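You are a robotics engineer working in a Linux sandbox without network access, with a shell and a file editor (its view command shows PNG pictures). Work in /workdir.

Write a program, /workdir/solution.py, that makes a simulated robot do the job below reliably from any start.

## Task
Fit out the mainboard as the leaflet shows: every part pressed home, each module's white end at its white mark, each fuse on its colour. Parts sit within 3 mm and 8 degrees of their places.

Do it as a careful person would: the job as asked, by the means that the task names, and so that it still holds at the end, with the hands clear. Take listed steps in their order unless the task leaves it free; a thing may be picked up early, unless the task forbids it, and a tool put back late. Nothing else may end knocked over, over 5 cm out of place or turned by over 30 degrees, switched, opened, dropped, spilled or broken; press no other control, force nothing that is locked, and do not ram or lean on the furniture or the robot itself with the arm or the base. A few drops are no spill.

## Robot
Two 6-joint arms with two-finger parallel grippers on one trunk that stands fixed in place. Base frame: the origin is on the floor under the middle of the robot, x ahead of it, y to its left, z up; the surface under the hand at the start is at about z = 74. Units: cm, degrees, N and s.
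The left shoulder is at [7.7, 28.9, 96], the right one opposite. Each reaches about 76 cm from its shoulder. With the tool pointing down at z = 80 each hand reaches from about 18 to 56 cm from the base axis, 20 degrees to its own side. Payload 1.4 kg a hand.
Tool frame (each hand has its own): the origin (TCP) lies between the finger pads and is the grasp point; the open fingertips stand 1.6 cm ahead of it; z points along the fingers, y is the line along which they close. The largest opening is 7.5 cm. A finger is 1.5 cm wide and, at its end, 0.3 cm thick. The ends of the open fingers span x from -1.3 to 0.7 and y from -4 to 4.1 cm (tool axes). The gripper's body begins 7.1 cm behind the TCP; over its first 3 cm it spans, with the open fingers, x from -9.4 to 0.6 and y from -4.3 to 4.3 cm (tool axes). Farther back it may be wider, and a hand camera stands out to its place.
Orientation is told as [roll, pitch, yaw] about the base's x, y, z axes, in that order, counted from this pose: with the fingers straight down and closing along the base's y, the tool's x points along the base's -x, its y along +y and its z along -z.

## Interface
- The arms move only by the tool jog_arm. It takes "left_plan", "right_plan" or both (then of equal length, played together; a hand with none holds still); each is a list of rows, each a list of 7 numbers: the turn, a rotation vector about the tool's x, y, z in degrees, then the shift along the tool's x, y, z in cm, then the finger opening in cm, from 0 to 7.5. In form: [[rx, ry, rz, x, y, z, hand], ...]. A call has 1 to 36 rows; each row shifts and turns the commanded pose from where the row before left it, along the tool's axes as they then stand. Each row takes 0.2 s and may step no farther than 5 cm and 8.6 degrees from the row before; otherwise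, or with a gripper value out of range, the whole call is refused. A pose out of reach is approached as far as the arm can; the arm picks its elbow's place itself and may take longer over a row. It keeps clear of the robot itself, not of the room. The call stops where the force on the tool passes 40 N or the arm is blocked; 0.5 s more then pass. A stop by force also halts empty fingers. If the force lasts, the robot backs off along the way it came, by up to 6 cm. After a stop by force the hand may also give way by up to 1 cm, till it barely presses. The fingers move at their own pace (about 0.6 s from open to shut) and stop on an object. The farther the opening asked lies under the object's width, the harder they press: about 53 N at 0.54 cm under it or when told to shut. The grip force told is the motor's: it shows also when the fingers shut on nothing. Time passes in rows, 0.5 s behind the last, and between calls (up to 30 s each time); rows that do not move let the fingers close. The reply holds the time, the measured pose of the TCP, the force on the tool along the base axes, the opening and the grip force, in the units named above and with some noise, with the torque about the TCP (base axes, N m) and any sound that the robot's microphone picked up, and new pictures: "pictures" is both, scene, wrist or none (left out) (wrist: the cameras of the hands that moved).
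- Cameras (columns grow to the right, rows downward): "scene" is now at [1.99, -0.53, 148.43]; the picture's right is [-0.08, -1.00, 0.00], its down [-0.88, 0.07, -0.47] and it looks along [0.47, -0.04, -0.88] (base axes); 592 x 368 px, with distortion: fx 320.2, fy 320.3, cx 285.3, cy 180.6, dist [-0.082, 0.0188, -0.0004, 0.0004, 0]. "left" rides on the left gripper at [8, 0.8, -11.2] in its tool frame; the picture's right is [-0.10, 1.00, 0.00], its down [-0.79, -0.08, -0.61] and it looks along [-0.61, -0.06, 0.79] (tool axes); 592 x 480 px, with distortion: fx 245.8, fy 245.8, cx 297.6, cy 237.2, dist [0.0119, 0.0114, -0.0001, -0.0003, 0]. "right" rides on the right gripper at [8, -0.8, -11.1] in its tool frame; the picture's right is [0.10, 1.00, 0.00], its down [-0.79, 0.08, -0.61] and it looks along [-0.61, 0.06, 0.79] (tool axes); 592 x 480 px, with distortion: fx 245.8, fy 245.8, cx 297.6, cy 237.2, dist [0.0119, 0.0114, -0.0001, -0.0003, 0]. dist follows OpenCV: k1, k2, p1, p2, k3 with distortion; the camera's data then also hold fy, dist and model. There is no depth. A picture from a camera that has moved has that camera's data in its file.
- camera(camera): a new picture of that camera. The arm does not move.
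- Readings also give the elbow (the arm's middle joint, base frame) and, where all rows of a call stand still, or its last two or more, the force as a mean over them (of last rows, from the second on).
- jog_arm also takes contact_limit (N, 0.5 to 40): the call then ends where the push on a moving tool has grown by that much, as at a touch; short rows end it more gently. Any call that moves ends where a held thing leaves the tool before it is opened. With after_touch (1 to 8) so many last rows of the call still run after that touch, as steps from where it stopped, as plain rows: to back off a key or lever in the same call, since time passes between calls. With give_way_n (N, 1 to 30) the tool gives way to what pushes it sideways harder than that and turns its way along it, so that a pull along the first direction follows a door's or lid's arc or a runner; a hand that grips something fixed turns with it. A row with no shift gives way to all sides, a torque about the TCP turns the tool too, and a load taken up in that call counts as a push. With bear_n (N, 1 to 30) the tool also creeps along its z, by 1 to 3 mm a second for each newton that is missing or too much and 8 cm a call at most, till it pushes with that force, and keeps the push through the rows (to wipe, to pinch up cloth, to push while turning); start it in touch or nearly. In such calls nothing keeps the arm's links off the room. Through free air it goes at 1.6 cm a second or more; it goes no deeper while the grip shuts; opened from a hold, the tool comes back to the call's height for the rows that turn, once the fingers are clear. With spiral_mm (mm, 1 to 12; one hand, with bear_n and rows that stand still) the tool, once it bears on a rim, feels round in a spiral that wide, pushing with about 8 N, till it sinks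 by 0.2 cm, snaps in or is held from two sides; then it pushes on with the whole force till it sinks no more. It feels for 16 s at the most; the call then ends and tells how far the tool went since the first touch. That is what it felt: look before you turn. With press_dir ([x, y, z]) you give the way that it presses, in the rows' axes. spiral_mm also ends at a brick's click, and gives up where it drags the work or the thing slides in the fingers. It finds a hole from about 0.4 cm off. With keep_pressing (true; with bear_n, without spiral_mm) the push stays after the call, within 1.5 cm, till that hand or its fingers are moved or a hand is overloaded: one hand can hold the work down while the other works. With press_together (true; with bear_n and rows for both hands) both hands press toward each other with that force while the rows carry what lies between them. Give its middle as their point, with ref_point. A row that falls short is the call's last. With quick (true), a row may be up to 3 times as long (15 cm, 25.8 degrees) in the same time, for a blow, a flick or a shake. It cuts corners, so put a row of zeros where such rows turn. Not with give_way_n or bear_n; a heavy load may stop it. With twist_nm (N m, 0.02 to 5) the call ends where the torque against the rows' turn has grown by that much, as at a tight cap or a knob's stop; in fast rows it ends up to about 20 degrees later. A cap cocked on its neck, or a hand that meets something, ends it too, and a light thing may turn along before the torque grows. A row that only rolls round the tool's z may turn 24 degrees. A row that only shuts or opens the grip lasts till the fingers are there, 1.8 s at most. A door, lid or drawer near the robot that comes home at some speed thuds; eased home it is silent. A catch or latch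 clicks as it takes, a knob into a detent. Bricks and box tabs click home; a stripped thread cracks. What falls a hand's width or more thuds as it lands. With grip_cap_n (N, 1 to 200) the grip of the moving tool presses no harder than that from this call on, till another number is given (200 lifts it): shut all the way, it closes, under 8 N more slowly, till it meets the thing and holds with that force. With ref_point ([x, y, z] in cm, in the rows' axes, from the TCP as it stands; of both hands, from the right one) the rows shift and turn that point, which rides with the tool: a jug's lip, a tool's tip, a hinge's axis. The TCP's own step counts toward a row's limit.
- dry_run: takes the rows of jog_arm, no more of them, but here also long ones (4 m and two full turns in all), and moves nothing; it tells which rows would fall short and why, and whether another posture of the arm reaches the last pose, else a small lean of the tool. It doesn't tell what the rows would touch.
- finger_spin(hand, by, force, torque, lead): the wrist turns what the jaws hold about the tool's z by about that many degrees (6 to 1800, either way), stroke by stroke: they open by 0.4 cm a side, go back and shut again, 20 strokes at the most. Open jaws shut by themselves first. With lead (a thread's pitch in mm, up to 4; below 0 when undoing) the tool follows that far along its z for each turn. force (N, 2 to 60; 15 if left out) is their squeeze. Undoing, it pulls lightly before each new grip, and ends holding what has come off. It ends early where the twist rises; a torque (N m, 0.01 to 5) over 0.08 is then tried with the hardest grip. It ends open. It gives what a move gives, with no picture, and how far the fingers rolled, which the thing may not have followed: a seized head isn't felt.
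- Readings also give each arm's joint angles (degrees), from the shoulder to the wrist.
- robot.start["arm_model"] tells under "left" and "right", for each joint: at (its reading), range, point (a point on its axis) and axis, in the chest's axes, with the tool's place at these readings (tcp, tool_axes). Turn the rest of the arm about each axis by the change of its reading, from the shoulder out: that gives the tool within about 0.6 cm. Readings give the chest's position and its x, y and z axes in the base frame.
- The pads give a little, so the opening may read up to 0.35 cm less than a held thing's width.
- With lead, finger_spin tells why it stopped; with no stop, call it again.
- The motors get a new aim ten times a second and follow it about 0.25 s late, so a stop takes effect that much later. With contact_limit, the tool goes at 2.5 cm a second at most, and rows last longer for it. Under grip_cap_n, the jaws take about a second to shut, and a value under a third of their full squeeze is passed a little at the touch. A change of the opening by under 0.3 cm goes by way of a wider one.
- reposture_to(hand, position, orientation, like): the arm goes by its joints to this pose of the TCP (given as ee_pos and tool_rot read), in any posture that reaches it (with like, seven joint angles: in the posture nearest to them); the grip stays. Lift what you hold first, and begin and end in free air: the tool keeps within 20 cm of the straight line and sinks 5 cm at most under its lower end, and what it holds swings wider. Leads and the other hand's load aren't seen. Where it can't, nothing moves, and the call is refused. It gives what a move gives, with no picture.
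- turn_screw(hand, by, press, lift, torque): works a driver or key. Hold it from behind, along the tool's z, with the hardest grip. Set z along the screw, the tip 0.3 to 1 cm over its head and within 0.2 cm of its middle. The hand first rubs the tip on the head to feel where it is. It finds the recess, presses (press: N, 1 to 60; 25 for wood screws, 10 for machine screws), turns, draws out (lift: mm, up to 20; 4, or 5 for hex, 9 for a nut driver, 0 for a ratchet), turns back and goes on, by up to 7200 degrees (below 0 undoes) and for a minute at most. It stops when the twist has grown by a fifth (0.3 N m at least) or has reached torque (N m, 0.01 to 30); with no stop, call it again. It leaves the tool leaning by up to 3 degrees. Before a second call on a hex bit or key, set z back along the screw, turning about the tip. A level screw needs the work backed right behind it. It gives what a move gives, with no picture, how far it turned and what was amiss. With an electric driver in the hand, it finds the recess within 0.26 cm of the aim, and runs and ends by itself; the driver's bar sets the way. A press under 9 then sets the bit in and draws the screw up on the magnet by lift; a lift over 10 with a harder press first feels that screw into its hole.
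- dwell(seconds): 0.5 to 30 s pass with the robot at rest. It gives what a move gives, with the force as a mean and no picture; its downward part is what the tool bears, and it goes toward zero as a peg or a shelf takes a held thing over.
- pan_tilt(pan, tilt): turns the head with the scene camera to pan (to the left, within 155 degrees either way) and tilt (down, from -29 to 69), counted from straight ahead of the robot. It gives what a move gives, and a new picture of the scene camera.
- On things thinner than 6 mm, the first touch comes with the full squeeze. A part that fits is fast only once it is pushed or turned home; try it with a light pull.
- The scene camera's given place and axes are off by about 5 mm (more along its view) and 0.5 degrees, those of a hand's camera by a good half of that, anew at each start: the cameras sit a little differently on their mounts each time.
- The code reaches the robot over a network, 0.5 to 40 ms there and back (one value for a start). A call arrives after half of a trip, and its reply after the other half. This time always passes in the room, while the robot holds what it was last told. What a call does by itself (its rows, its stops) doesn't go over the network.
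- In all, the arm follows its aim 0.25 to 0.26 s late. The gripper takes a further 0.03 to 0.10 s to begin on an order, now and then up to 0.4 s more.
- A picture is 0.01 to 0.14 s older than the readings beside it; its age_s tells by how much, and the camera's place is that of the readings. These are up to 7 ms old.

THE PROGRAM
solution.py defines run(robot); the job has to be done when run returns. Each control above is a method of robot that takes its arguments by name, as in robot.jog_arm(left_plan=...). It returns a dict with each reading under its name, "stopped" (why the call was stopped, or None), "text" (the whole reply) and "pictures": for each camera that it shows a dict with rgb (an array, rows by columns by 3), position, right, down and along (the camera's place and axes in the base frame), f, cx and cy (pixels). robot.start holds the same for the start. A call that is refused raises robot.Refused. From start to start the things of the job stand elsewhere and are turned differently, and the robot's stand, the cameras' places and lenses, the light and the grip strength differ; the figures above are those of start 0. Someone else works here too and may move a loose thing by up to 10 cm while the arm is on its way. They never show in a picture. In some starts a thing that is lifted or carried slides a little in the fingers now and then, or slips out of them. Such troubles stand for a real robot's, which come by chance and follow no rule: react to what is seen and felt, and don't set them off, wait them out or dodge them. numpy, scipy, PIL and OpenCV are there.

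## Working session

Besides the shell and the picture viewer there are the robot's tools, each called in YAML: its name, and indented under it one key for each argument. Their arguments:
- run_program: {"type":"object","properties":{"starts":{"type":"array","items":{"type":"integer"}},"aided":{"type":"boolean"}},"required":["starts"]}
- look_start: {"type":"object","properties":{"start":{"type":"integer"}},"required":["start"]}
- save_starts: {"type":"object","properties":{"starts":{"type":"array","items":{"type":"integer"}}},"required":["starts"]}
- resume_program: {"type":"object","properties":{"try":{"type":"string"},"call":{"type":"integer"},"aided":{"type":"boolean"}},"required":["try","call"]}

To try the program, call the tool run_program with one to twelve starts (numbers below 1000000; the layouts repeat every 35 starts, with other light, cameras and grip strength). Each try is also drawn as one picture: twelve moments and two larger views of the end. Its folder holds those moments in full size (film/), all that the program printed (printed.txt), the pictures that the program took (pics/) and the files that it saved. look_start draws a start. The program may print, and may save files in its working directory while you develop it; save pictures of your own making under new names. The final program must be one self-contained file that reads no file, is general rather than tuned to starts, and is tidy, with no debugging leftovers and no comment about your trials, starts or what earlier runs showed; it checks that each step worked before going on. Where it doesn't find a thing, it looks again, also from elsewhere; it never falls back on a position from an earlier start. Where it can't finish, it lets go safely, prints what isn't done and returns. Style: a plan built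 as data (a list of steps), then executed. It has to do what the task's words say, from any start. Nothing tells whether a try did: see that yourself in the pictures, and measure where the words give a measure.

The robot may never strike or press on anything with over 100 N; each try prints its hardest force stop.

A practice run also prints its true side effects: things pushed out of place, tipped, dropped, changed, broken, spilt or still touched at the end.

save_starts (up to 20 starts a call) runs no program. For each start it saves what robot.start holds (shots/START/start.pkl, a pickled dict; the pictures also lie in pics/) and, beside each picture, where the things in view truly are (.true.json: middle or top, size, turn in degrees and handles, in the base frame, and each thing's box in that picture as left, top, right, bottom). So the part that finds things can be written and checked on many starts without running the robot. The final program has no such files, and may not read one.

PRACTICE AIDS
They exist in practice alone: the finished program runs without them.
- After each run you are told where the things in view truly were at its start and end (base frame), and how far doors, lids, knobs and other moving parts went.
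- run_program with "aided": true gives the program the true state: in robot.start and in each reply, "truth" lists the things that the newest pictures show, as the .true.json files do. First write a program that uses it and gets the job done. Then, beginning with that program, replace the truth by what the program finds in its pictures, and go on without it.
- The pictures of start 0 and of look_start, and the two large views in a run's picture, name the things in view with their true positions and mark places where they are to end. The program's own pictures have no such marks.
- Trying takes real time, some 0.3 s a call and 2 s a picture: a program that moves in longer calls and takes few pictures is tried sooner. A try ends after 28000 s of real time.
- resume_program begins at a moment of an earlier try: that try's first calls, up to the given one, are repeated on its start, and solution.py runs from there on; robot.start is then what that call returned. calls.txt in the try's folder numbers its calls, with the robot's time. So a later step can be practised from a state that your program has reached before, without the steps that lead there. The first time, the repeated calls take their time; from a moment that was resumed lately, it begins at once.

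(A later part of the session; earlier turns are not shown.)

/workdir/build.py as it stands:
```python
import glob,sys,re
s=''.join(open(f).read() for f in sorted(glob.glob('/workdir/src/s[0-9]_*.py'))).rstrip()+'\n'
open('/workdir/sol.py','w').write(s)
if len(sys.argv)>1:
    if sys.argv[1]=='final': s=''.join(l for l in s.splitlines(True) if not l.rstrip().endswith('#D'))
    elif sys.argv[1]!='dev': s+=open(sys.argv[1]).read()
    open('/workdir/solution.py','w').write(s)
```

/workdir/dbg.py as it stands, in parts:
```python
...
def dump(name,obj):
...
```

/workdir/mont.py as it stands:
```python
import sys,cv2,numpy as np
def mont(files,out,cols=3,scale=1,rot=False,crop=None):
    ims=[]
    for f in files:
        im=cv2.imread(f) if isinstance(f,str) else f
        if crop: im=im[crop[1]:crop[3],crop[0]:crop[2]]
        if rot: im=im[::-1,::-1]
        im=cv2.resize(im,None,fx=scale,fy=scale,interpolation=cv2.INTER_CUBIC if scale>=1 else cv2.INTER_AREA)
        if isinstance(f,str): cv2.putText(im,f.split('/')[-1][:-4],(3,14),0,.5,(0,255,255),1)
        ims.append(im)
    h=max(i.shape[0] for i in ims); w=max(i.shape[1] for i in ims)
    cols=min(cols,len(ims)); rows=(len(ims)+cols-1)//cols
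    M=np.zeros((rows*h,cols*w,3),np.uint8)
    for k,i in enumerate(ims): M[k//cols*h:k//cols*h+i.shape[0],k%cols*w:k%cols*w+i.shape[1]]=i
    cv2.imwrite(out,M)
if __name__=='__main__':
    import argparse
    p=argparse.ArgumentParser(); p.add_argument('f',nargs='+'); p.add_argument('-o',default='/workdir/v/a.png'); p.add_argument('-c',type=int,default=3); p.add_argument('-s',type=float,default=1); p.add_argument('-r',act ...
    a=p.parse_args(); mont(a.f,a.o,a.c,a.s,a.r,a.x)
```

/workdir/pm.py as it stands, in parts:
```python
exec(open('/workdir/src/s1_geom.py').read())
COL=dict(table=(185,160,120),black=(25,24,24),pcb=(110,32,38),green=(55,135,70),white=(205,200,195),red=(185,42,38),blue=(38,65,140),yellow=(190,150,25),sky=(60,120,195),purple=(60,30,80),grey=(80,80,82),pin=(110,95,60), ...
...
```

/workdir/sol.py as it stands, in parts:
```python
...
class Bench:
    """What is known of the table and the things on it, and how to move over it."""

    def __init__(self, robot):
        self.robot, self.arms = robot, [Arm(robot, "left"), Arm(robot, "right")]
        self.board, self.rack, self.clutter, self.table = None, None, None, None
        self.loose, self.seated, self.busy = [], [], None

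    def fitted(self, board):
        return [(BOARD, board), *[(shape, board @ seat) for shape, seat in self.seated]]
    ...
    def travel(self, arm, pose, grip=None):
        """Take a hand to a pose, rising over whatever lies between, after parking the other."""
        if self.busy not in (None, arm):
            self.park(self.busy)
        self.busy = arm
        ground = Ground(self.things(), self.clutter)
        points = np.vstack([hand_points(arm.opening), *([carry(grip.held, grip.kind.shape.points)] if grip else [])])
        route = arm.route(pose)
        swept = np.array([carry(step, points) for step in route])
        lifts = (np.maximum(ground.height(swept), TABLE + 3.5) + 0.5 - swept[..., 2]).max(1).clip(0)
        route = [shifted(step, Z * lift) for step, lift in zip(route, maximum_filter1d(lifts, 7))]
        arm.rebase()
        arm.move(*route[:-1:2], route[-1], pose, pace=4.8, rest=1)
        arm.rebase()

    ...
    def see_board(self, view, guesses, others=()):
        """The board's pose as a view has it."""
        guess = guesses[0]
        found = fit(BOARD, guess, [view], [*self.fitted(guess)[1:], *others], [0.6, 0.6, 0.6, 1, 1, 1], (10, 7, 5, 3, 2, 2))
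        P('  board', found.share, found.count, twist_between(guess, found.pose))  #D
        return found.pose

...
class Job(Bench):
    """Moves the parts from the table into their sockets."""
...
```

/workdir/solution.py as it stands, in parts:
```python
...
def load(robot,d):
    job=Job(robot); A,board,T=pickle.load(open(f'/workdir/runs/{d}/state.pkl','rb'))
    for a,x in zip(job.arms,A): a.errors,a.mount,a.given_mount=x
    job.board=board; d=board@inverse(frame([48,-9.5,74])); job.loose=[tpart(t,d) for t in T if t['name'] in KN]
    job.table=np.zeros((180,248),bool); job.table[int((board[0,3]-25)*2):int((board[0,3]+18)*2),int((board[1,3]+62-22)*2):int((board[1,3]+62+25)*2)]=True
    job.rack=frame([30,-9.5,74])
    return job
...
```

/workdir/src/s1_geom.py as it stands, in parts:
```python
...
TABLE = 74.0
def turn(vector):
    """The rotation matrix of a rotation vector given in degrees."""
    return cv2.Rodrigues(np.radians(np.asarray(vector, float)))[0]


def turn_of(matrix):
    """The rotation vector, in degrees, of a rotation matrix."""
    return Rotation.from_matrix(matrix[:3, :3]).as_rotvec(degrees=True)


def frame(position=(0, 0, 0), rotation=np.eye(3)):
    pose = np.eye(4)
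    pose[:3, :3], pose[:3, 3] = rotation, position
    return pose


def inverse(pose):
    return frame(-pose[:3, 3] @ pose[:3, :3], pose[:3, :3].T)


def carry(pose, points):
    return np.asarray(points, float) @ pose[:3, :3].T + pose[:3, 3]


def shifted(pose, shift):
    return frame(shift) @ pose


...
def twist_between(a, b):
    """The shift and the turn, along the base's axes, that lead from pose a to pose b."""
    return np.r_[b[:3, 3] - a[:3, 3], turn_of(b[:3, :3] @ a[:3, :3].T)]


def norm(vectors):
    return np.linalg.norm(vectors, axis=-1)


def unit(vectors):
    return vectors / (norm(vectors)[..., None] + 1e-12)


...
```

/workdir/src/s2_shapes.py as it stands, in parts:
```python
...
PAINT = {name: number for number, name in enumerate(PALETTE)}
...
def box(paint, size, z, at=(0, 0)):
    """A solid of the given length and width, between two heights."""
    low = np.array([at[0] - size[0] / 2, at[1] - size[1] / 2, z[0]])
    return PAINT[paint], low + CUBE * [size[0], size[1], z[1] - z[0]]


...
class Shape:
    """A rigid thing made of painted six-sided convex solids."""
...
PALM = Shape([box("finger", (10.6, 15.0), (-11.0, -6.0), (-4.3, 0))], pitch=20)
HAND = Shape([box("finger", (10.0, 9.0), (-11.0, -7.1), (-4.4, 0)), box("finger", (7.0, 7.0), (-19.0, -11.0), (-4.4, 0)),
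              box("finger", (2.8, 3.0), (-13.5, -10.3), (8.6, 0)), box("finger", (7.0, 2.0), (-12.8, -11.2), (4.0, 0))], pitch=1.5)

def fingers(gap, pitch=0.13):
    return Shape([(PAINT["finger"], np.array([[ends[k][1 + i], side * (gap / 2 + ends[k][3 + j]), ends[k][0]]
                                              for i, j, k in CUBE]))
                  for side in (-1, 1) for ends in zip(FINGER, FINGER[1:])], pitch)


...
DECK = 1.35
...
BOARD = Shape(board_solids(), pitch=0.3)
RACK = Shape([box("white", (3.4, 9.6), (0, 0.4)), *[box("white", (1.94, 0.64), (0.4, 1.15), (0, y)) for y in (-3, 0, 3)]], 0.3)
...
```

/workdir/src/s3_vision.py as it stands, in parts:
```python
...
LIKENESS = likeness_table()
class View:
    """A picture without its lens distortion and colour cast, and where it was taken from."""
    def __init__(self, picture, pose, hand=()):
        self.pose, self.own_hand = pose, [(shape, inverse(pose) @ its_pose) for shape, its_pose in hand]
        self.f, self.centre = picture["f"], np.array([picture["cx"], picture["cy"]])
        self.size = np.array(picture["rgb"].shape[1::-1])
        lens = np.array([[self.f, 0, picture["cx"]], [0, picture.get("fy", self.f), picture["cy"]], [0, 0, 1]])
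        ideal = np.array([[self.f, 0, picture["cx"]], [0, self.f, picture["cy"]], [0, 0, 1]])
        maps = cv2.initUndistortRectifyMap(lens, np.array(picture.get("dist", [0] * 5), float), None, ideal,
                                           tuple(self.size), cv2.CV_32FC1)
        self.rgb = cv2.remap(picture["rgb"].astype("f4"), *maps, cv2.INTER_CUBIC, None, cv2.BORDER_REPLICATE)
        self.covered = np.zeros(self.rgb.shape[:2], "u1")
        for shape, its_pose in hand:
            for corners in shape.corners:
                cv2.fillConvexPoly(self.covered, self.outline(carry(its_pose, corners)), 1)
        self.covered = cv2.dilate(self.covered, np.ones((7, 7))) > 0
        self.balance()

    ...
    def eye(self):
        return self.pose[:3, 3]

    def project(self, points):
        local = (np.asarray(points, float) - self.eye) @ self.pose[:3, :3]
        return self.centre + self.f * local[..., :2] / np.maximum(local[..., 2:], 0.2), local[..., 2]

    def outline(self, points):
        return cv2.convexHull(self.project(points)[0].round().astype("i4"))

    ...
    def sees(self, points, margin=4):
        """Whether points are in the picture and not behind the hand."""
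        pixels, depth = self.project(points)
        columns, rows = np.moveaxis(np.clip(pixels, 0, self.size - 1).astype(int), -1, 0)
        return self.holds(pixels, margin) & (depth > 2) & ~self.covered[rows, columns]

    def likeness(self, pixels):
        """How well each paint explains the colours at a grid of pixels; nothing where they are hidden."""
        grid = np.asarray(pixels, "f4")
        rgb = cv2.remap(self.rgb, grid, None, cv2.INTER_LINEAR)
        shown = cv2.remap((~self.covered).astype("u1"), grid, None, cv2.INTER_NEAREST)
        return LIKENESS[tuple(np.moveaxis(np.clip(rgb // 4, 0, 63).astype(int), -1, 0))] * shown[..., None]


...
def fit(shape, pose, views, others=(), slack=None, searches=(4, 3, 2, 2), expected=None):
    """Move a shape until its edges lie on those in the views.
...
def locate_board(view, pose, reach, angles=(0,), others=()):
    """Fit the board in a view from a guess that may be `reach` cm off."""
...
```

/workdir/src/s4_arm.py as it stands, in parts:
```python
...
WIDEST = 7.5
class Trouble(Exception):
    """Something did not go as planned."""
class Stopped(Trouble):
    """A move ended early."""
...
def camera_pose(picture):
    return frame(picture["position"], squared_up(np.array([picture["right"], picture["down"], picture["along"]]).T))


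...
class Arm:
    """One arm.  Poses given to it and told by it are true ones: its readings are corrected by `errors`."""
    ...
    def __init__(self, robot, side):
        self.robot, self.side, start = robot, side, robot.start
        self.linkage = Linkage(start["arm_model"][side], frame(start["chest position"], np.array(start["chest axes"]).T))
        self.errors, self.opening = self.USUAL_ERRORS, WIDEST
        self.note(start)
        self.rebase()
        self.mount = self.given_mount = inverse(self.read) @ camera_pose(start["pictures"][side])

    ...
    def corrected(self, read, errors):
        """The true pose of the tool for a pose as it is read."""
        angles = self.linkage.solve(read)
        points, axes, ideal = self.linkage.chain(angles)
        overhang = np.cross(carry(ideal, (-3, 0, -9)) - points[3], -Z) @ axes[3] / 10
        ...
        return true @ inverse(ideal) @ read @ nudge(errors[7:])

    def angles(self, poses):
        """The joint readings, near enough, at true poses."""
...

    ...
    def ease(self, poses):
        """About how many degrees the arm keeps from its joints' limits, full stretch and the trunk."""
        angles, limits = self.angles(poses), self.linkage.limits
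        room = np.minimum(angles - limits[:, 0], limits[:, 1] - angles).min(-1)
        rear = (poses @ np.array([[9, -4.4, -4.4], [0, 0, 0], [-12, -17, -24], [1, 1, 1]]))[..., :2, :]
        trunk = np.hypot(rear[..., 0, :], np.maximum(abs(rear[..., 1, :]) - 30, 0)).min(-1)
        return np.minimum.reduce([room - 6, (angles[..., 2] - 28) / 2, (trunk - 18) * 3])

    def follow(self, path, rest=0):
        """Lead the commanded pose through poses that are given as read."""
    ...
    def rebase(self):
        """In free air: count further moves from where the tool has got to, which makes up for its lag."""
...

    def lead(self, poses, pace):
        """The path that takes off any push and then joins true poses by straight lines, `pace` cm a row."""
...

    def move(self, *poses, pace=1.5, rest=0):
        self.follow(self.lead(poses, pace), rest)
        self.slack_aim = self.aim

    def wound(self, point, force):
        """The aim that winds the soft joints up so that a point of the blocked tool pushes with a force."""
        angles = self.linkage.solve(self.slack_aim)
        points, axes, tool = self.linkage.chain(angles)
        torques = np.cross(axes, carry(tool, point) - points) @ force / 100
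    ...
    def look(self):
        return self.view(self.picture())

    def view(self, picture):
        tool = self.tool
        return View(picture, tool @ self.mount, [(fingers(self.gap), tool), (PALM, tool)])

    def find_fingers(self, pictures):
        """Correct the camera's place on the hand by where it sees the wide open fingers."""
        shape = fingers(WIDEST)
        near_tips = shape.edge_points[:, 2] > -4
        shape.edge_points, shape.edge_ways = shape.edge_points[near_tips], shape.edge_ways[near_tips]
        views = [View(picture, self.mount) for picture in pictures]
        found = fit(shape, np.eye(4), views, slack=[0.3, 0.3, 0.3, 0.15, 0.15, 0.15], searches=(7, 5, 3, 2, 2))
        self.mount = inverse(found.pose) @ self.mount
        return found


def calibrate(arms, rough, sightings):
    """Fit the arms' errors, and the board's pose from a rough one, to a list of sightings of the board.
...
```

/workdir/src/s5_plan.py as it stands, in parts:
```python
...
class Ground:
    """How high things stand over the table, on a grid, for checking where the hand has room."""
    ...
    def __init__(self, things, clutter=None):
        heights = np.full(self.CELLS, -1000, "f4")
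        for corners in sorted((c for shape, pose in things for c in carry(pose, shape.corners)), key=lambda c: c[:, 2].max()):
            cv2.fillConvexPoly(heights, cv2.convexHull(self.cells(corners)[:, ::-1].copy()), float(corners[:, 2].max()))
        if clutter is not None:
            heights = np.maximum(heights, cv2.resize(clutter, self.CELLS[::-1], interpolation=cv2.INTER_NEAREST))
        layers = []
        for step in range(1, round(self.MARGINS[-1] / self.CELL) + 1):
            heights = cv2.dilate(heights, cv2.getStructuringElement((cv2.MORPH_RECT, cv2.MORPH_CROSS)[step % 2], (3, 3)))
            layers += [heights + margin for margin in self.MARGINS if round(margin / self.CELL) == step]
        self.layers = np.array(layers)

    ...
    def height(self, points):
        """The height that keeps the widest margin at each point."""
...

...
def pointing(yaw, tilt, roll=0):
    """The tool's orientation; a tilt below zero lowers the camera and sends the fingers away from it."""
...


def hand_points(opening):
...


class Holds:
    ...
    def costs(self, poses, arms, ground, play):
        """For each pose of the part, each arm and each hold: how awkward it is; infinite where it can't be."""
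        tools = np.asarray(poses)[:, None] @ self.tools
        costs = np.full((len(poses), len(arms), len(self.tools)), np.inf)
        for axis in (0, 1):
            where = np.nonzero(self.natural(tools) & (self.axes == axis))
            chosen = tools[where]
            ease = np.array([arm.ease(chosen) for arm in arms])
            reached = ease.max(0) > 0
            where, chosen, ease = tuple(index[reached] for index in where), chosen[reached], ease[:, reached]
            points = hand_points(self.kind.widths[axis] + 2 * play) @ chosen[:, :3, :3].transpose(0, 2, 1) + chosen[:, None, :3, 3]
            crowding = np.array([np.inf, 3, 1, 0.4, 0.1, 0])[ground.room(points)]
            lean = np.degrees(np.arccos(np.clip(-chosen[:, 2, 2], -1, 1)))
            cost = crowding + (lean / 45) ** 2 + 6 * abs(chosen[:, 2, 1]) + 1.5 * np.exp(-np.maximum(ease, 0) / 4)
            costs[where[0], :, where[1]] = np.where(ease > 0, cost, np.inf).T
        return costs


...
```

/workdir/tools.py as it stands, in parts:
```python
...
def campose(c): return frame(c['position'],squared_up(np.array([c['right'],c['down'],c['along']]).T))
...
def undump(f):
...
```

```bash
cd /workdir && mv src/fit_fn.py src/shape_cls.py old/ && python3 - <<'E'
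import re
def sub(f,a,b,n=1):
    s=open(f).read(); assert s.count(a)>=1,(f,a); open(f,'w').write(s.replace(a,b,n))
sub('src/s1_geom.py','''def shifted(pose, shift):''','''def carry_all(poses, points):
    """The same points under each of a stack of poses."""
    return points @ poses[:, :3, :3].transpose(0, 2, 1) + poses[:, None, :3, 3]


def shifted(pose, shift):''')
sub('src/s2_shapes.py','''

def fingers(gap, pitch=0.13):''','''PLINTH = Shape([box("finger", (36.0, 124.0), (TABLE, 85.6))], pitch=200)  # what the arms stand on, in the base frame


def fingers(gap, pitch=0.13):''')
sub('src/s4_arm.py','''(trunk - 18) * 3])''','''(trunk - 10) * 3])''')
sub('src/s4_arm.py','''        self.follow(self.lead(poses, pace), rest)
        self.slack_aim = self.aim
''','''        self.follow(self.lead(poses, pace), rest)
        self.slack_aim = self.aim
        lag = twist_between(self.aim, self.read)
        if norm(lag[:3]) > 2.2 or norm(lag[3:]) > 7:
            self.rebase()
            raise Stopped(f"the {self.side} hand fell short")
''')
sub('src/s4_arm.py','''        self.errors, self.opening = self.USUAL_ERRORS, WIDEST
''','''        self.errors, self.opening, self.outward = self.USUAL_ERRORS, WIDEST, Y * (1 if side == "left" else -1)
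''')
sub('src/s4_arm.py','''        self.mount = inverse(found.pose) @ self.mount
        return found
''','''        self.mount = inverse(found.pose) @ self.mount
        self.field = View(pictures[0], self.mount, [(fingers(WIDEST), np.eye(4)), (PALM, np.eye(4))])
''')
sub('src/s5_plan.py','''        heights = np.full(self.CELLS, -1000, "f4")
''','''        heights, things = np.full(self.CELLS, -1000, "f4"), [*things, (PLINTH, np.eye(4))]
''')
sub('src/s5_plan.py','''            points = hand_points(self.kind.widths[axis] + 2 * play) @ chosen[:, :3, :3].transpose(0, 2, 1) + chosen[:, None, :3, 3]
''','''            points = carry_all(chosen, hand_points(self.kind.widths[axis] + 2 * play))
''')
E
cat > src/s6_bench.py <<'E'
# ---------------------------------------------------------------------------------------- bench

class Bench:
    """What is known of the table and the things on it, and how to move over it."""

    LEVELS = np.array([0, 0.8, 1.6, 2.4, 3.2, 4.5, 6, 9, 12, 16])
    PLACES = Ground.CORNER + 0.5 * (np.moveaxis(np.indices((180, 248)), 0, -1) + 0.5)

    def __init__(self, robot):
        self.robot, self.arms = robot, [Arm(robot, "left"), Arm(robot, "right")]
        self.board, self.rack, self.loose, self.seated = None, None, [], []
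        self.extent = np.zeros(self.PLACES.shape[:2], bool)  # which of the places are on the table
        self.clutter = np.zeros(self.PLACES.shape[:2], "f4")  # how high other things stand on them
        self.busy, self.eyes = None, [np.zeros(3)]

    def fitted(self, board):
        return [(BOARD, board), *[(shape, board @ seat) for shape, seat in self.seated]]

    def things(self, but=None):
        board = [] if self.board is None else self.fitted(self.board)
        rack = [] if self.rack is None else [(RACK, self.rack)]
        return [*board, *rack, *[part.thing for part in self.loose if part is not but]]

    def ground(self, but=None):
        return Ground(self.things(but), np.where(self.clutter > 0, TABLE + self.clutter, -1000).astype("f4"))

    def travel(self, arm, pose, grip=None):
        """Take a hand to a pose, rising over whatever lies between, after parking the other."""
        if self.busy not in (None, arm):
            self.park(self.busy)
        self.busy = arm
        points = np.vstack([hand_points(arm.opening), *([carry(grip.held, grip.kind.shape.points)] if grip else [])])
        route = arm.route(pose)
        swept = carry_all(np.array(route), points)
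        lifts = (np.maximum(self.ground().height(swept), TABLE + 3.5) + 0.5 - swept[..., 2]).max(1).clip(0)
        route = [shifted(step, Z * lift) for step, lift in zip(route, maximum_filter1d(lifts, 7))]
        arm.rebase()
        arm.move(*route[:-1:2], route[-1], pose, pace=4.8, rest=1)
        arm.rebase()

    def park(self, arm):
        self.busy = arm
        self.travel(arm, frame((23, 0, TABLE + 25) + 47 * arm.outward, pointing(30 * arm.outward[1], 0)))
        self.busy = None

    def outlooks(self, arm, points):
        """Safe poses for a hand to look from, and how well, from 0 to 1, each one shows each point."""
        grid = itertools.product(range(20, 64, 6), range(-12, 40, 7), (11, 18), range(-75, 76, 30), (15, 0, -15, -30), (-15, 0, 15))
        poses = np.array([frame((x, 0, TABLE + z) + y * arm.outward, pointing(*angles)) for x, y, z, *angles in grid])
        poses = poses[arm.ease(poses) > 5]
        hands = carry_all(poses, np.vstack([HAND.points, fingers(WIDEST).points]))
        poses = poses[(hands[..., 2] > self.ground().height(hands) + 1.5).all(1)]
        local = (points - poses[:, None, :3, 3]) @ poses[:, :3, :3]
        rays = points - carry_all(poses, arm.mount[None, :3, 3])
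        steep = (-unit(rays)[..., 2] / 0.25 - 2).clip(0, 1)
        return poses, arm.field.sees(local, 20) * steep * (22 / norm(rays)).clip(0, 1.2) ** 2

    def set_up(self):
        """Find the board from above, then calibrate both arms on it; give the pictures taken."""
        for arm in self.arms:
            arm.find_fingers([self.robot.start["pictures"][arm.side]])
            self.park(arm)
        for pan, tilt in ((0, 58), (15, 50), (-15, 50), (0, 67)):
            picture = self.robot.pan_tilt(pan=pan, tilt=tilt)["pictures"]["scene"]
            overview = View(picture, camera_pose(picture))
            found = locate_board(overview, frame((48, 0, TABLE)), 18, range(-12, 13, 6))
            P('overview', found.share, found.count, found.pose[:3, 3], turn_of(found.pose))  #D
            if found.share > 0.6:
                break
        else:
            raise Trouble("the board is not to be seen")
        self.board = rough = frame((*found.pose[:2, 3], TABLE), turn(Z * turn_of(found.pose)[2]))
        self.find_table(overview)
        self.chart([overview], self.extent)
        sightings, shots = [], []
        for arm in self.arms:
            poses, merits = self.outlooks(arm, carry(self.board, [(x, y, DECK) for x in (-6, 0, 6) for y in (-9, 0, 9)]))
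            poses = poses[((merits > 0).sum(1) >= 7) & (merits.sum(1) > 2.2)]
            postures = arm.angles(poses) * [2, 2, 2, 1, 1, 0.4]
            chosen, pictures = [norm(postures - postures.mean(0)).argmin()], []
            while len(chosen) < 7:
                chosen.append(norm(postures[:, None] - postures[chosen]).min(1).argmax())
            P('calibration views', len(poses))  #D
            for pose in poses[chosen]:
                self.travel(arm, pose)
                pictures.append(arm.picture())
                shots.append((arm, arm.read, pictures[-1]))
                view = arm.view(pictures[-1])
                found = locate_board(view, self.board, 4)
                P(arm.side, found.share, found.count, twist_between(self.board, found.pose))  #D
                if found.share > 0.6 and found.count > 150:
                    sightings.append((arm, arm.read, inverse(view.pose) @ found.pose))
                    self.board = calibrate(self.arms, rough, sightings)
            arm.find_fingers(pictures)
        self.board = calibrate(self.arms, rough, sightings)
        overview.pose = self.board @ inverse(rough) @ overview.pose
        P('calibrated', self.board[:3, 3], turn_of(self.board), *[arm.errors[:7] for arm in self.arms])  #D
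        self.find_table(overview)
        self.chart([overview], self.extent)
        return [overview, *[arm.view(picture, read) for arm, read, picture in shots]]

    def find_table(self, view):
        points = np.dstack([self.PLACES, np.full(self.extent.shape, TABLE)])
        bare = cv2.morphologyEx(view.shows_table(points, []).astype("u1"), cv2.MORPH_OPEN, np.ones((5, 5)))
        _, labels, stats, _ = cv2.connectedComponentsWithStats(bare)
        largest = labels == 1 + stats[1:, cv2.CC_STAT_AREA].argmax()
        self.extent = cv2.fillConvexPoly(np.zeros_like(bare), cv2.convexHull(cv2.findNonZero(largest.astype("u1"))), 1) > 0

    def chart(self, views, region):
        """Set how high unknown things stand: up to where the bare table shows through the air above them."""
        points = np.concatenate([np.repeat(self.PLACES[region][:, None], len(self.LEVELS), 1),
                                 np.tile(TABLE + self.LEVELS[:, None], (region.sum(), 1, 1))], -1)
        seen, clear = np.zeros((2, *points.shape[:2]))
        for view in views:
            steep = unit(points - view.eye)[..., 2] < -0.5
            seen += steep & view.sees(points)
            clear += steep & view.shows_table(points, self.things())
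        empty = clear >= np.maximum(1, 0.2 * seen)
        heights = np.where(empty.any(1), self.LEVELS[empty.argmax(1)], self.LEVELS[-1])
        self.clutter[~self.extent] = 0
        self.clutter[region] = np.where(seen[:, 0] > 0, heights, self.clutter[region])

    def scan(self, points, enough):
        """Views, from new places if possible, that between them show points about `enough` well."""
        options = [(arm, *self.outlooks(arm, points)) for arm in self.arms]
        shown, chosen = np.zeros(len(points)), []
        while len(chosen) < 12:
            gains = [(np.minimum(shown + merits, enough) - shown).sum(1) * (1 if arm is self.busy else 0.9)
                     * (0.6 + 0.08 * norm(carry_all(poses, arm.mount[None, :3, 3]) - self.eyes).min(1).clip(0, 5))
                     for arm, poses, merits in options]
            side = np.argmax([gain.max() for gain in gains])
            arm, poses, merits = options[side]
            best = gains[side].argmax()
            if gains[side][best] < 0.015 * enough * len(points):
                break
            chosen.append((arm, poses[best]))
            shown = np.minimum(shown + merits[best], enough)
            self.eyes.append(carry(poses[best], arm.mount[:3, 3]))
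        P('scan', len(chosen), 'cover', np.percentile(shown / enough, [1, 5, 20, 50]))  #D
        views = []
        for arm, pose in sorted(chosen, key=lambda choice: (choice[0] is not self.busy, choice[0].side, choice[1][0, 3])):
            arm.opening = WIDEST
            self.travel(arm, pose)
            views.append(arm.look())
        return views

    def see_board(self, view, guess, others=()):
        """The board's pose as a view has it."""
        found = fit(BOARD, guess, [view], [*self.fitted(guess)[1:], *others], [0.6, 0.6, 0.6, 1, 1, 1], (10, 7, 5, 3, 2, 2))
        P('  board', found.share, found.count, twist_between(guess, found.pose))  #D
        return found.pose
E
python3 - <<'E'
def sub(f,a,b,n=1):
    s=open(f).read(); assert s.count(a)>=1,(f,a); open(f,'w').write(s.replace(a,b,n))
sub('/workdir/src/s4_arm.py','''        return self.view(self.picture())

    def view(self, picture):
        tool = self.tool
''','''        return self.view(self.picture(), self.read)

    def view(self, picture, read):
        tool = self.corrected(read, self.errors)
''')
sub('/workdir/src/s6_bench.py','view = arm.view(pictures[-1])','view = arm.view(pictures[-1], arm.read)')
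sub('/workdir/src/s3_vision.py','''    def likeness(self, pixels):''','''    def mask(self, solids, margin):
        """Where some convex solids appear, widened by so many pixels."""
        mask = np.zeros(self.rgb.shape[:2], "u1")
        for corners in solids:
            if self.project(corners)[1].min() > 1:
                cv2.fillConvexPoly(mask, self.outline(corners), 1)
        return cv2.dilate(mask, cv2.getStructuringElement(cv2.MORPH_ELLIPSE, (2 * margin + 1,) * 2)) > 0

    def shows_table(self, points, things):
        """Whether the rays through points end on the bare table or on one of some known things."""
        likeness = LIKENESS[..., PAINT["table"]][tuple(np.moveaxis(np.clip(self.rgb // 4, 0, 63).astype(int), -1, 0))]
        bare = cv2.erode((cv2.blur(likeness, (3, 3)) > 0.5).astype("u1"), np.ones((3, 3))) > 0
        bare |= self.mask([corners for shape, pose in things for corners in carry(pose, shape.corners)], 5)
        columns, rows = np.moveaxis(np.clip(self.project(points)[0], 0, self.size - 1).astype(int), -1, 0)
        return self.sees(points) & bare[rows, columns]

    def likeness(self, pixels):''')
sub('/workdir/src/s3_vision.py','''        self.covered = np.zeros(self.rgb.shape[:2], "u1")
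        for shape, its_pose in hand:
            for corners in shape.corners:
                cv2.fillConvexPoly(self.covered, self.outline(carry(its_pose, corners)), 1)
        self.covered = cv2.dilate(self.covered, np.ones((7, 7))) > 0
''','''        self.covered = self.mask([corners for shape, its_pose in hand for corners in carry(its_pose, shape.corners)], 3)
''')
sub('/workdir/src/s3_vision.py','if self.project(corners)[1].min() > 1:','if self.project(corners)[1].max() > 1:')
E
cat > x1.py <<'E'

def run(robot):
    robot=Rec(robot); job=Job(robot); views=job.set_up()
    region=job.extent&(norm(job.PLACES-job.board[:2,3])<31)&(job.clutter<16)
    points=np.c_[job.PLACES[::5,::5][region[::5,::5]],np.full(region[::5,::5].sum(),TABLE+1)]
    more=job.scan(points,0.8)
    dump('survey',(views,more,job.board,job.extent,job.clutter,[(a.errors,a.mount,a.given_mount) for a in job.arms]))
E
python3 build.py x1.py; grep -n "self.picture(), self.read" src/s4_arm.py
```

```text
195:        return self.view(self.picture(), self.read)
```

run_program:
  starts: [12,25]

```text
start 12: the program ran to its end; ended at 129 s after 49 calls; force stops 0; side effects: none; picture: runs/023_start12/film.png
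truly, at the start (base frame, cm): processor module middle [45.0, 14.8, 74.7], turned -64.0 degrees; screen module middle [55.5, 12.1, 74.7], turned -169.0 degrees; driver module middle [30.5, -1.9, 75.1], turned -81.0 degrees; driver module middle [23.1, 8.5, 75.1], turned 54.0 degrees; driver module middle [36.2, 11.4, 75.1], turned 131.0 degrees; driver module middle [38.6, 17.1, 75.1], turned -65.0 degrees; driver module middle [55.7, 5.5, 75.1], turned 86.0 degrees; blue relay middle [27.3, -17.6, 75.1], turned 31.0 degrees; blue relay middle [40.4, 10.1, 75.1], turned -164.0 degrees; red fuse middle [32.4, -28.0, 74.2], turned -136.0 degrees; blue fuse middle [22.4, -15.0, 74.2], turned -115.0 degrees; yellow fuse middle [24.4, -2.2, 75.0], turned -109.0 degrees; terminal plug middle [54.7, -36.0, 75.0], turned -161.0 degrees; terminal plug middle [56.1, -5.6, 75.0], turned -132.0 degrees; terminal plug middle [42.5, -20.0, 75.0], turned 19.0 degrees; terminal plug middle [32.3, -14.5, 75.0], turned -115.0 degrees
truly, at the end (base frame, cm): processor module middle [45.0, 14.8, 74.7], turned -64.0 degrees; screen module middle [55.5, 12.1, 74.7], turned -169.0 degrees; driver module middle [30.5, -1.9, 75.1], turned -81.0 degrees; driver module middle [23.1, 8.5, 75.1], turned 54.0 degrees; driver module middle [36.2, 11.4, 75.1], turned 131.0 degrees; driver module middle [38.6, 17.1, 75.1], turned -65.0 degrees; driver module middle [55.7, 5.5, 75.1], turned 86.0 degrees; blue relay middle [27.3, -17.6, 75.1], turned 31.0 degrees; blue relay middle [40.4, 10.1, 75.1], turned -164.0 degrees; red fuse middle [32.4, -28.0, 74.2], turned -136.0 degrees; blue fuse middle [22.4, -15.0, 74.2], turned -115.0 degrees; yellow fuse middle [24.4, -2.2, 75.0], turned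 -109.0 degrees; terminal plug middle [54.7, -36.0, 75.0], turned -161.0 degrees; terminal plug middle [56.1, -5.6, 75.0], turned -132.0 degrees; terminal plug middle [42.5, -20.0, 75.0], turned 19.0 degrees; terminal plug middle [32.3, -14.5, 75.0], turned -115.0 degrees

start 25: the program ran to its end; ended at 127 s after 51 calls; force stops 0; side effects: none; picture: runs/023_start25/film.png
truly, at the start (base frame, cm): processor module middle [64.9, 15.7, 74.7], turned 171.0 degrees; screen module middle [70.8, 12.9, 74.7], turned -140.0 degrees; driver module middle [44.2, 5.8, 75.1], turned 160.0 degrees; driver module middle [44.4, 14.0, 75.1], turned 148.0 degrees; driver module middle [58.0, 14.2, 75.1], turned -31.0 degrees; driver module middle [60.7, 20.8, 75.1], turned 107.0 degrees; driver module middle [49.6, 9.7, 75.1], turned 152.0 degrees; blue relay middle [59.2, -20.7, 75.1], turned -77.0 degrees; blue relay middle [36.6, 9.3, 75.1], turned 144.0 degrees; red fuse middle [52.9, -20.3, 74.2], turned -118.0 degrees; blue fuse middle [39.5, -13.9, 74.2], turned -120.0 degrees; yellow fuse middle [45.0, 2.4, 74.2], turned -83.0 degrees; terminal plug middle [36.8, -18.8, 75.0], turned -150.0 degrees; terminal plug middle [47.0, -25.0, 75.0], turned 176.0 degrees; terminal plug middle [60.9, -16.7, 75.0], turned 34.0 degrees; terminal plug middle [44.9, -17.3, 75.0], turned 137.0 degrees
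truly, at the end (base frame, cm): processor module middle [64.9, 15.7, 74.7], turned 171.0 degrees; screen module middle [70.8, 12.9, 74.7], turned -140.0 degrees; driver module middle [44.2, 5.8, 75.1], turned 160.0 degrees; driver module middle [44.4, 14.0, 75.1], turned 148.0 degrees; driver module middle [58.0, 14.2, 75.1], turned -31.0 degrees; driver module middle [60.7, 20.8, 75.1], turned 107.0 degrees; driver module middle [49.6, 9.7, 75.1], turned 152.0 degrees; blue relay middle [59.2, -20.7, 75.1], turned -77.0 degrees; blue relay middle [36.6, 9.3, 75.1], turned 144.0 degrees; red fuse middle [52.9, -20.3, 74.2], turned -118.0 degrees; blue fuse middle [39.5, -13.9, 74.2], turned -120.0 degrees; yellow fuse middle [45.0, 2.4, 74.2], turned -83.0 degrees; terminal plug middle [36.8, -18.8, 75.0], turned -150.0 degrees; terminal plug middle [47.0, -25.0, 75.0], turned 176.0 degrees; terminal plug middle [60.9, -16.7, 75.0], turned 34.0 degrees; terminal plug middle [44.9, -17.3, 75.0], turned 137.0 degrees
```

```bash
cd /workdir; cut -c1-220 runs/023_start12/out.txt; cut -c1-220 runs/024_start25/out.txt | tail -8; cat runs/023_start12/printed.txt | tail
```

```text
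[3] overview 0.89 1118 [43.26 -4.32 73.72] [-0.07 -0.31 -0.28]
[3] calibration views 431
[5] left 0.90 881 [-0.33 -0.98  0.35 -1.33 -0.22 -0.81]
[7] left 0.93 905 [-0.19 -0.16 -0.12 -0.11  0.44  0.07]
[9] left 0.86 818 [-0.08 -0.06  0.06  0.19 -0.27 -0.12]
[11] left 0.92 864 [-0.03  0.22 -0.24  0.08 -0.37  0.15]
[13] left 0.93 867 [ 0.03 -0.18  0.25 -0.09  0.18 -0.01]
[15] left 0.84 670 [-0.03  0.27 -0.14 -0.06 -0.03  0.2 ]
[17] left 0.90 935 [ 0.1  -0.11  0.3  -0.07 -0.13 -0.11]
[17] calibration views 603
[20] right 0.93 979 [ 0.14 -0.74 -0.28 -0.23  1.59 -3.58]
[22] right 0.92 1017 [-0.21 -0.24 -0.79  0.19  1.05  0.15]
[24] right 0.89 847 [-0.13  0.28  0.16  0.23 -0.46  0.27]
[26] right 0.86 900 [-0.17 -0.24 -0.23 -0.1  -0.07  0.03]
[28] right 0.92 891 [0.05 0.21 0.12 0.42 0.11 0.25]
[30] right 0.89 878 [ 0.11 -0.09 -0.17  0.24  0.26  0.03]
[32] right 0.88 696 [-0.03 -0.01  0.2  -0.11  0.21 -0.21]
[32] calibrated [43.37 -4.05 73.88] [0.   0.   0.84] [-0.85  0.5  -0.22  0.9   1.    0.77  0.56] [ 0.68  0.33 -0.52 -1.34 -0.25 -3.72  0.75]
[32] scan 8 cover [0.64 0.81 1.   1.  ]cut: runs/024_start25/out.txt: No such file or directory
```

```bash
cd /workdir; ls -la --time-style=full-iso runs/023_start*/log.txt runs/023_start*/solution.py | cut -c30-; tail -5 runs/023_start25/out.txt | cut -c1-200; cat >> tools.py <<'E'
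def bench(run):
    s=int(run.split('start')[1]); import glob
    class R: start=pickle.load(open(f'/workdir/shots/{s%35}/start.pkl','rb'))
    job=Job(R); views,more,job.board,job.extent,job.clutter,A=undump(sorted(glob.glob(f'/workdir/runs/{run}/snap/*survey.pkl'))[0])
    for a,x in zip(job.arms,A): a.errors,a.mount,a.given_mount=x
    return job,views,more
def pic(v): 
    im=np.clip(v.rgb,0,255).astype('u1')[:,:,::-1].copy(); return im[::-1,::-1].copy() if v.own_hand else im
def hmap(job):
    im=cv2.applyColorMap((np.sqrt(job.clutter/16)*255).astype('u1'),cv2.COLORMAP_JET); im[~job.extent]=0; return cv2.resize(im[::-1,::-1],None,fx=3,fy=3,interpolation=cv2.INTER_NEAREST)
E
python3 - <<'E'
from tools import *
ims=[]
for r in ('023_start12','023_start25'):
    job,views,more=bench(r); ims.append(hmap(job)); t=time.time(); job.chart(views+more,job.extent); print(time.time()-t); ims.append(hmap(job))
mont(ims,'v/a.png',2); job,views,more=bench('023_start12'); mont([pic(v) for v in [views[0]]+more],'v/b.png',3,.8)
E
```

```text
6 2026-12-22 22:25:01.685805159 +0000 runs/023_start12/log.txt
0 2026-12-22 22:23:14.834197015 +0000 runs/023_start12/solution.py
1 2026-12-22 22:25:05.433804991 +0000 runs/023_start25/log.txt
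0 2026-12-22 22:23:15.263421089 +0000 runs/023_start25/solution.py
[28] right 0.87 718 [ 0.14  0.15 -0.12 -0.01  0.05 -0.06]
[30] right 0.90 847 [ 0.05 -0.24 -0.27  0.04 -0.1   0.2 ]
[32] right 0.82 796 [ 0.11 -0.25  0.08  0.15 -0.3   0.08]
[32] calibrated [57.93 -3.22 73.66] [0.  0.  1.6] [-1.18  0.91 -0.15  2.97  1.44 -0.37  0.67] [ 1.9  -0.22 -0.29 -0.4   2.12  1.5   0.76]
[32] scan 9 cover [0.4  0.61 1.   1.  ]
2.8066649436950684
2.2004048824310303
```

View /workdir/v/a.png

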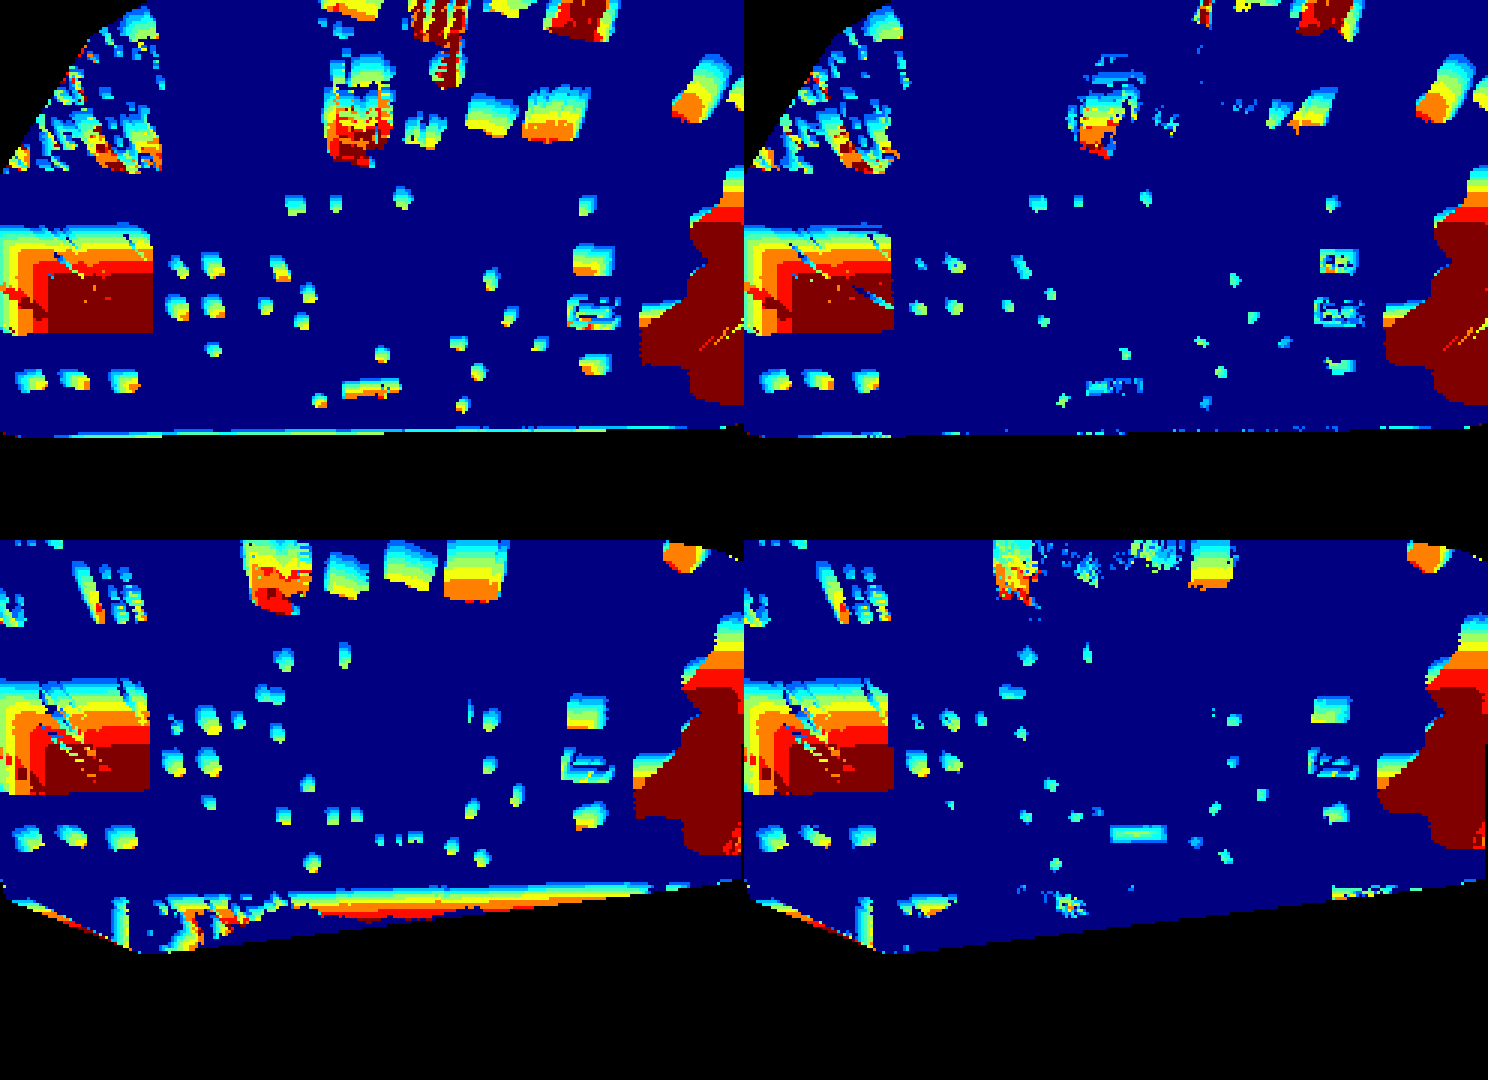

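View /workdir/v/b.png

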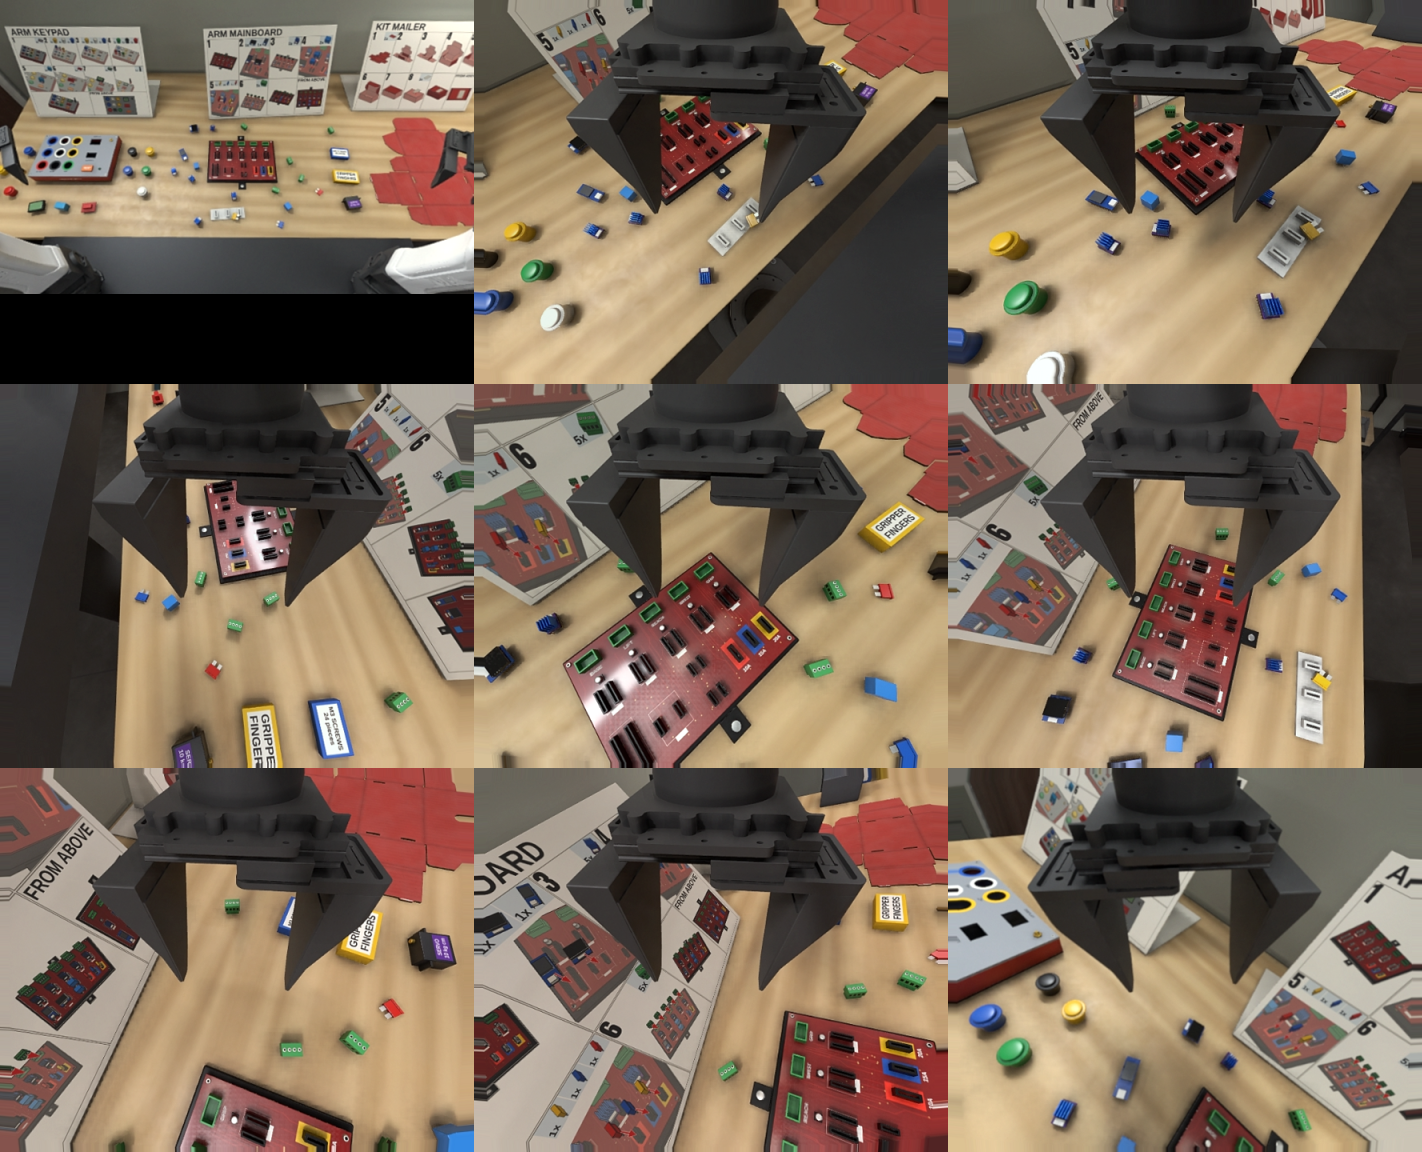

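```bash
cd /workdir; cat > y1.py <<'E'
from tools import *
def bare(v):
    r,g,b=np.log(cv2.GaussianBlur(v.rgb,(0,0),1).clip(0)+10).transpose(2,0,1); warm=r-b; off=(r-g)-.34*warm
    return warm,off
ims=[]
vs=[]
for r in ('023_start12','023_start25'):
    job,views,more=bench(r); vs+=[views[0],more[3],more[6]]
for s in (3,9,17,22,27,33):
    c=pickle.load(open(f'shots/{s}/start.pkl','rb'))['pictures']['scene']; vs.append(View(c,campose(c)))
for v in vs:
    w,o=bare(v); im=np.clip(v.rgb,0,255).astype('u1')[:,:,::-1].copy()
    im[(w>.2)&(w<.27)&(abs(o)<.06)]=(255,0,0); im[(w>=.27)&(w<.6)&(abs(o)<.06)]=(0,200,0);im[(w>=.6)&(w<.8)&(abs(o)<.06)]=(0,0,255); ims.append(im[:400])
mont(ims,'v/a.png',3,.8)
E
python3 y1.py
```

```text
(no output)
```

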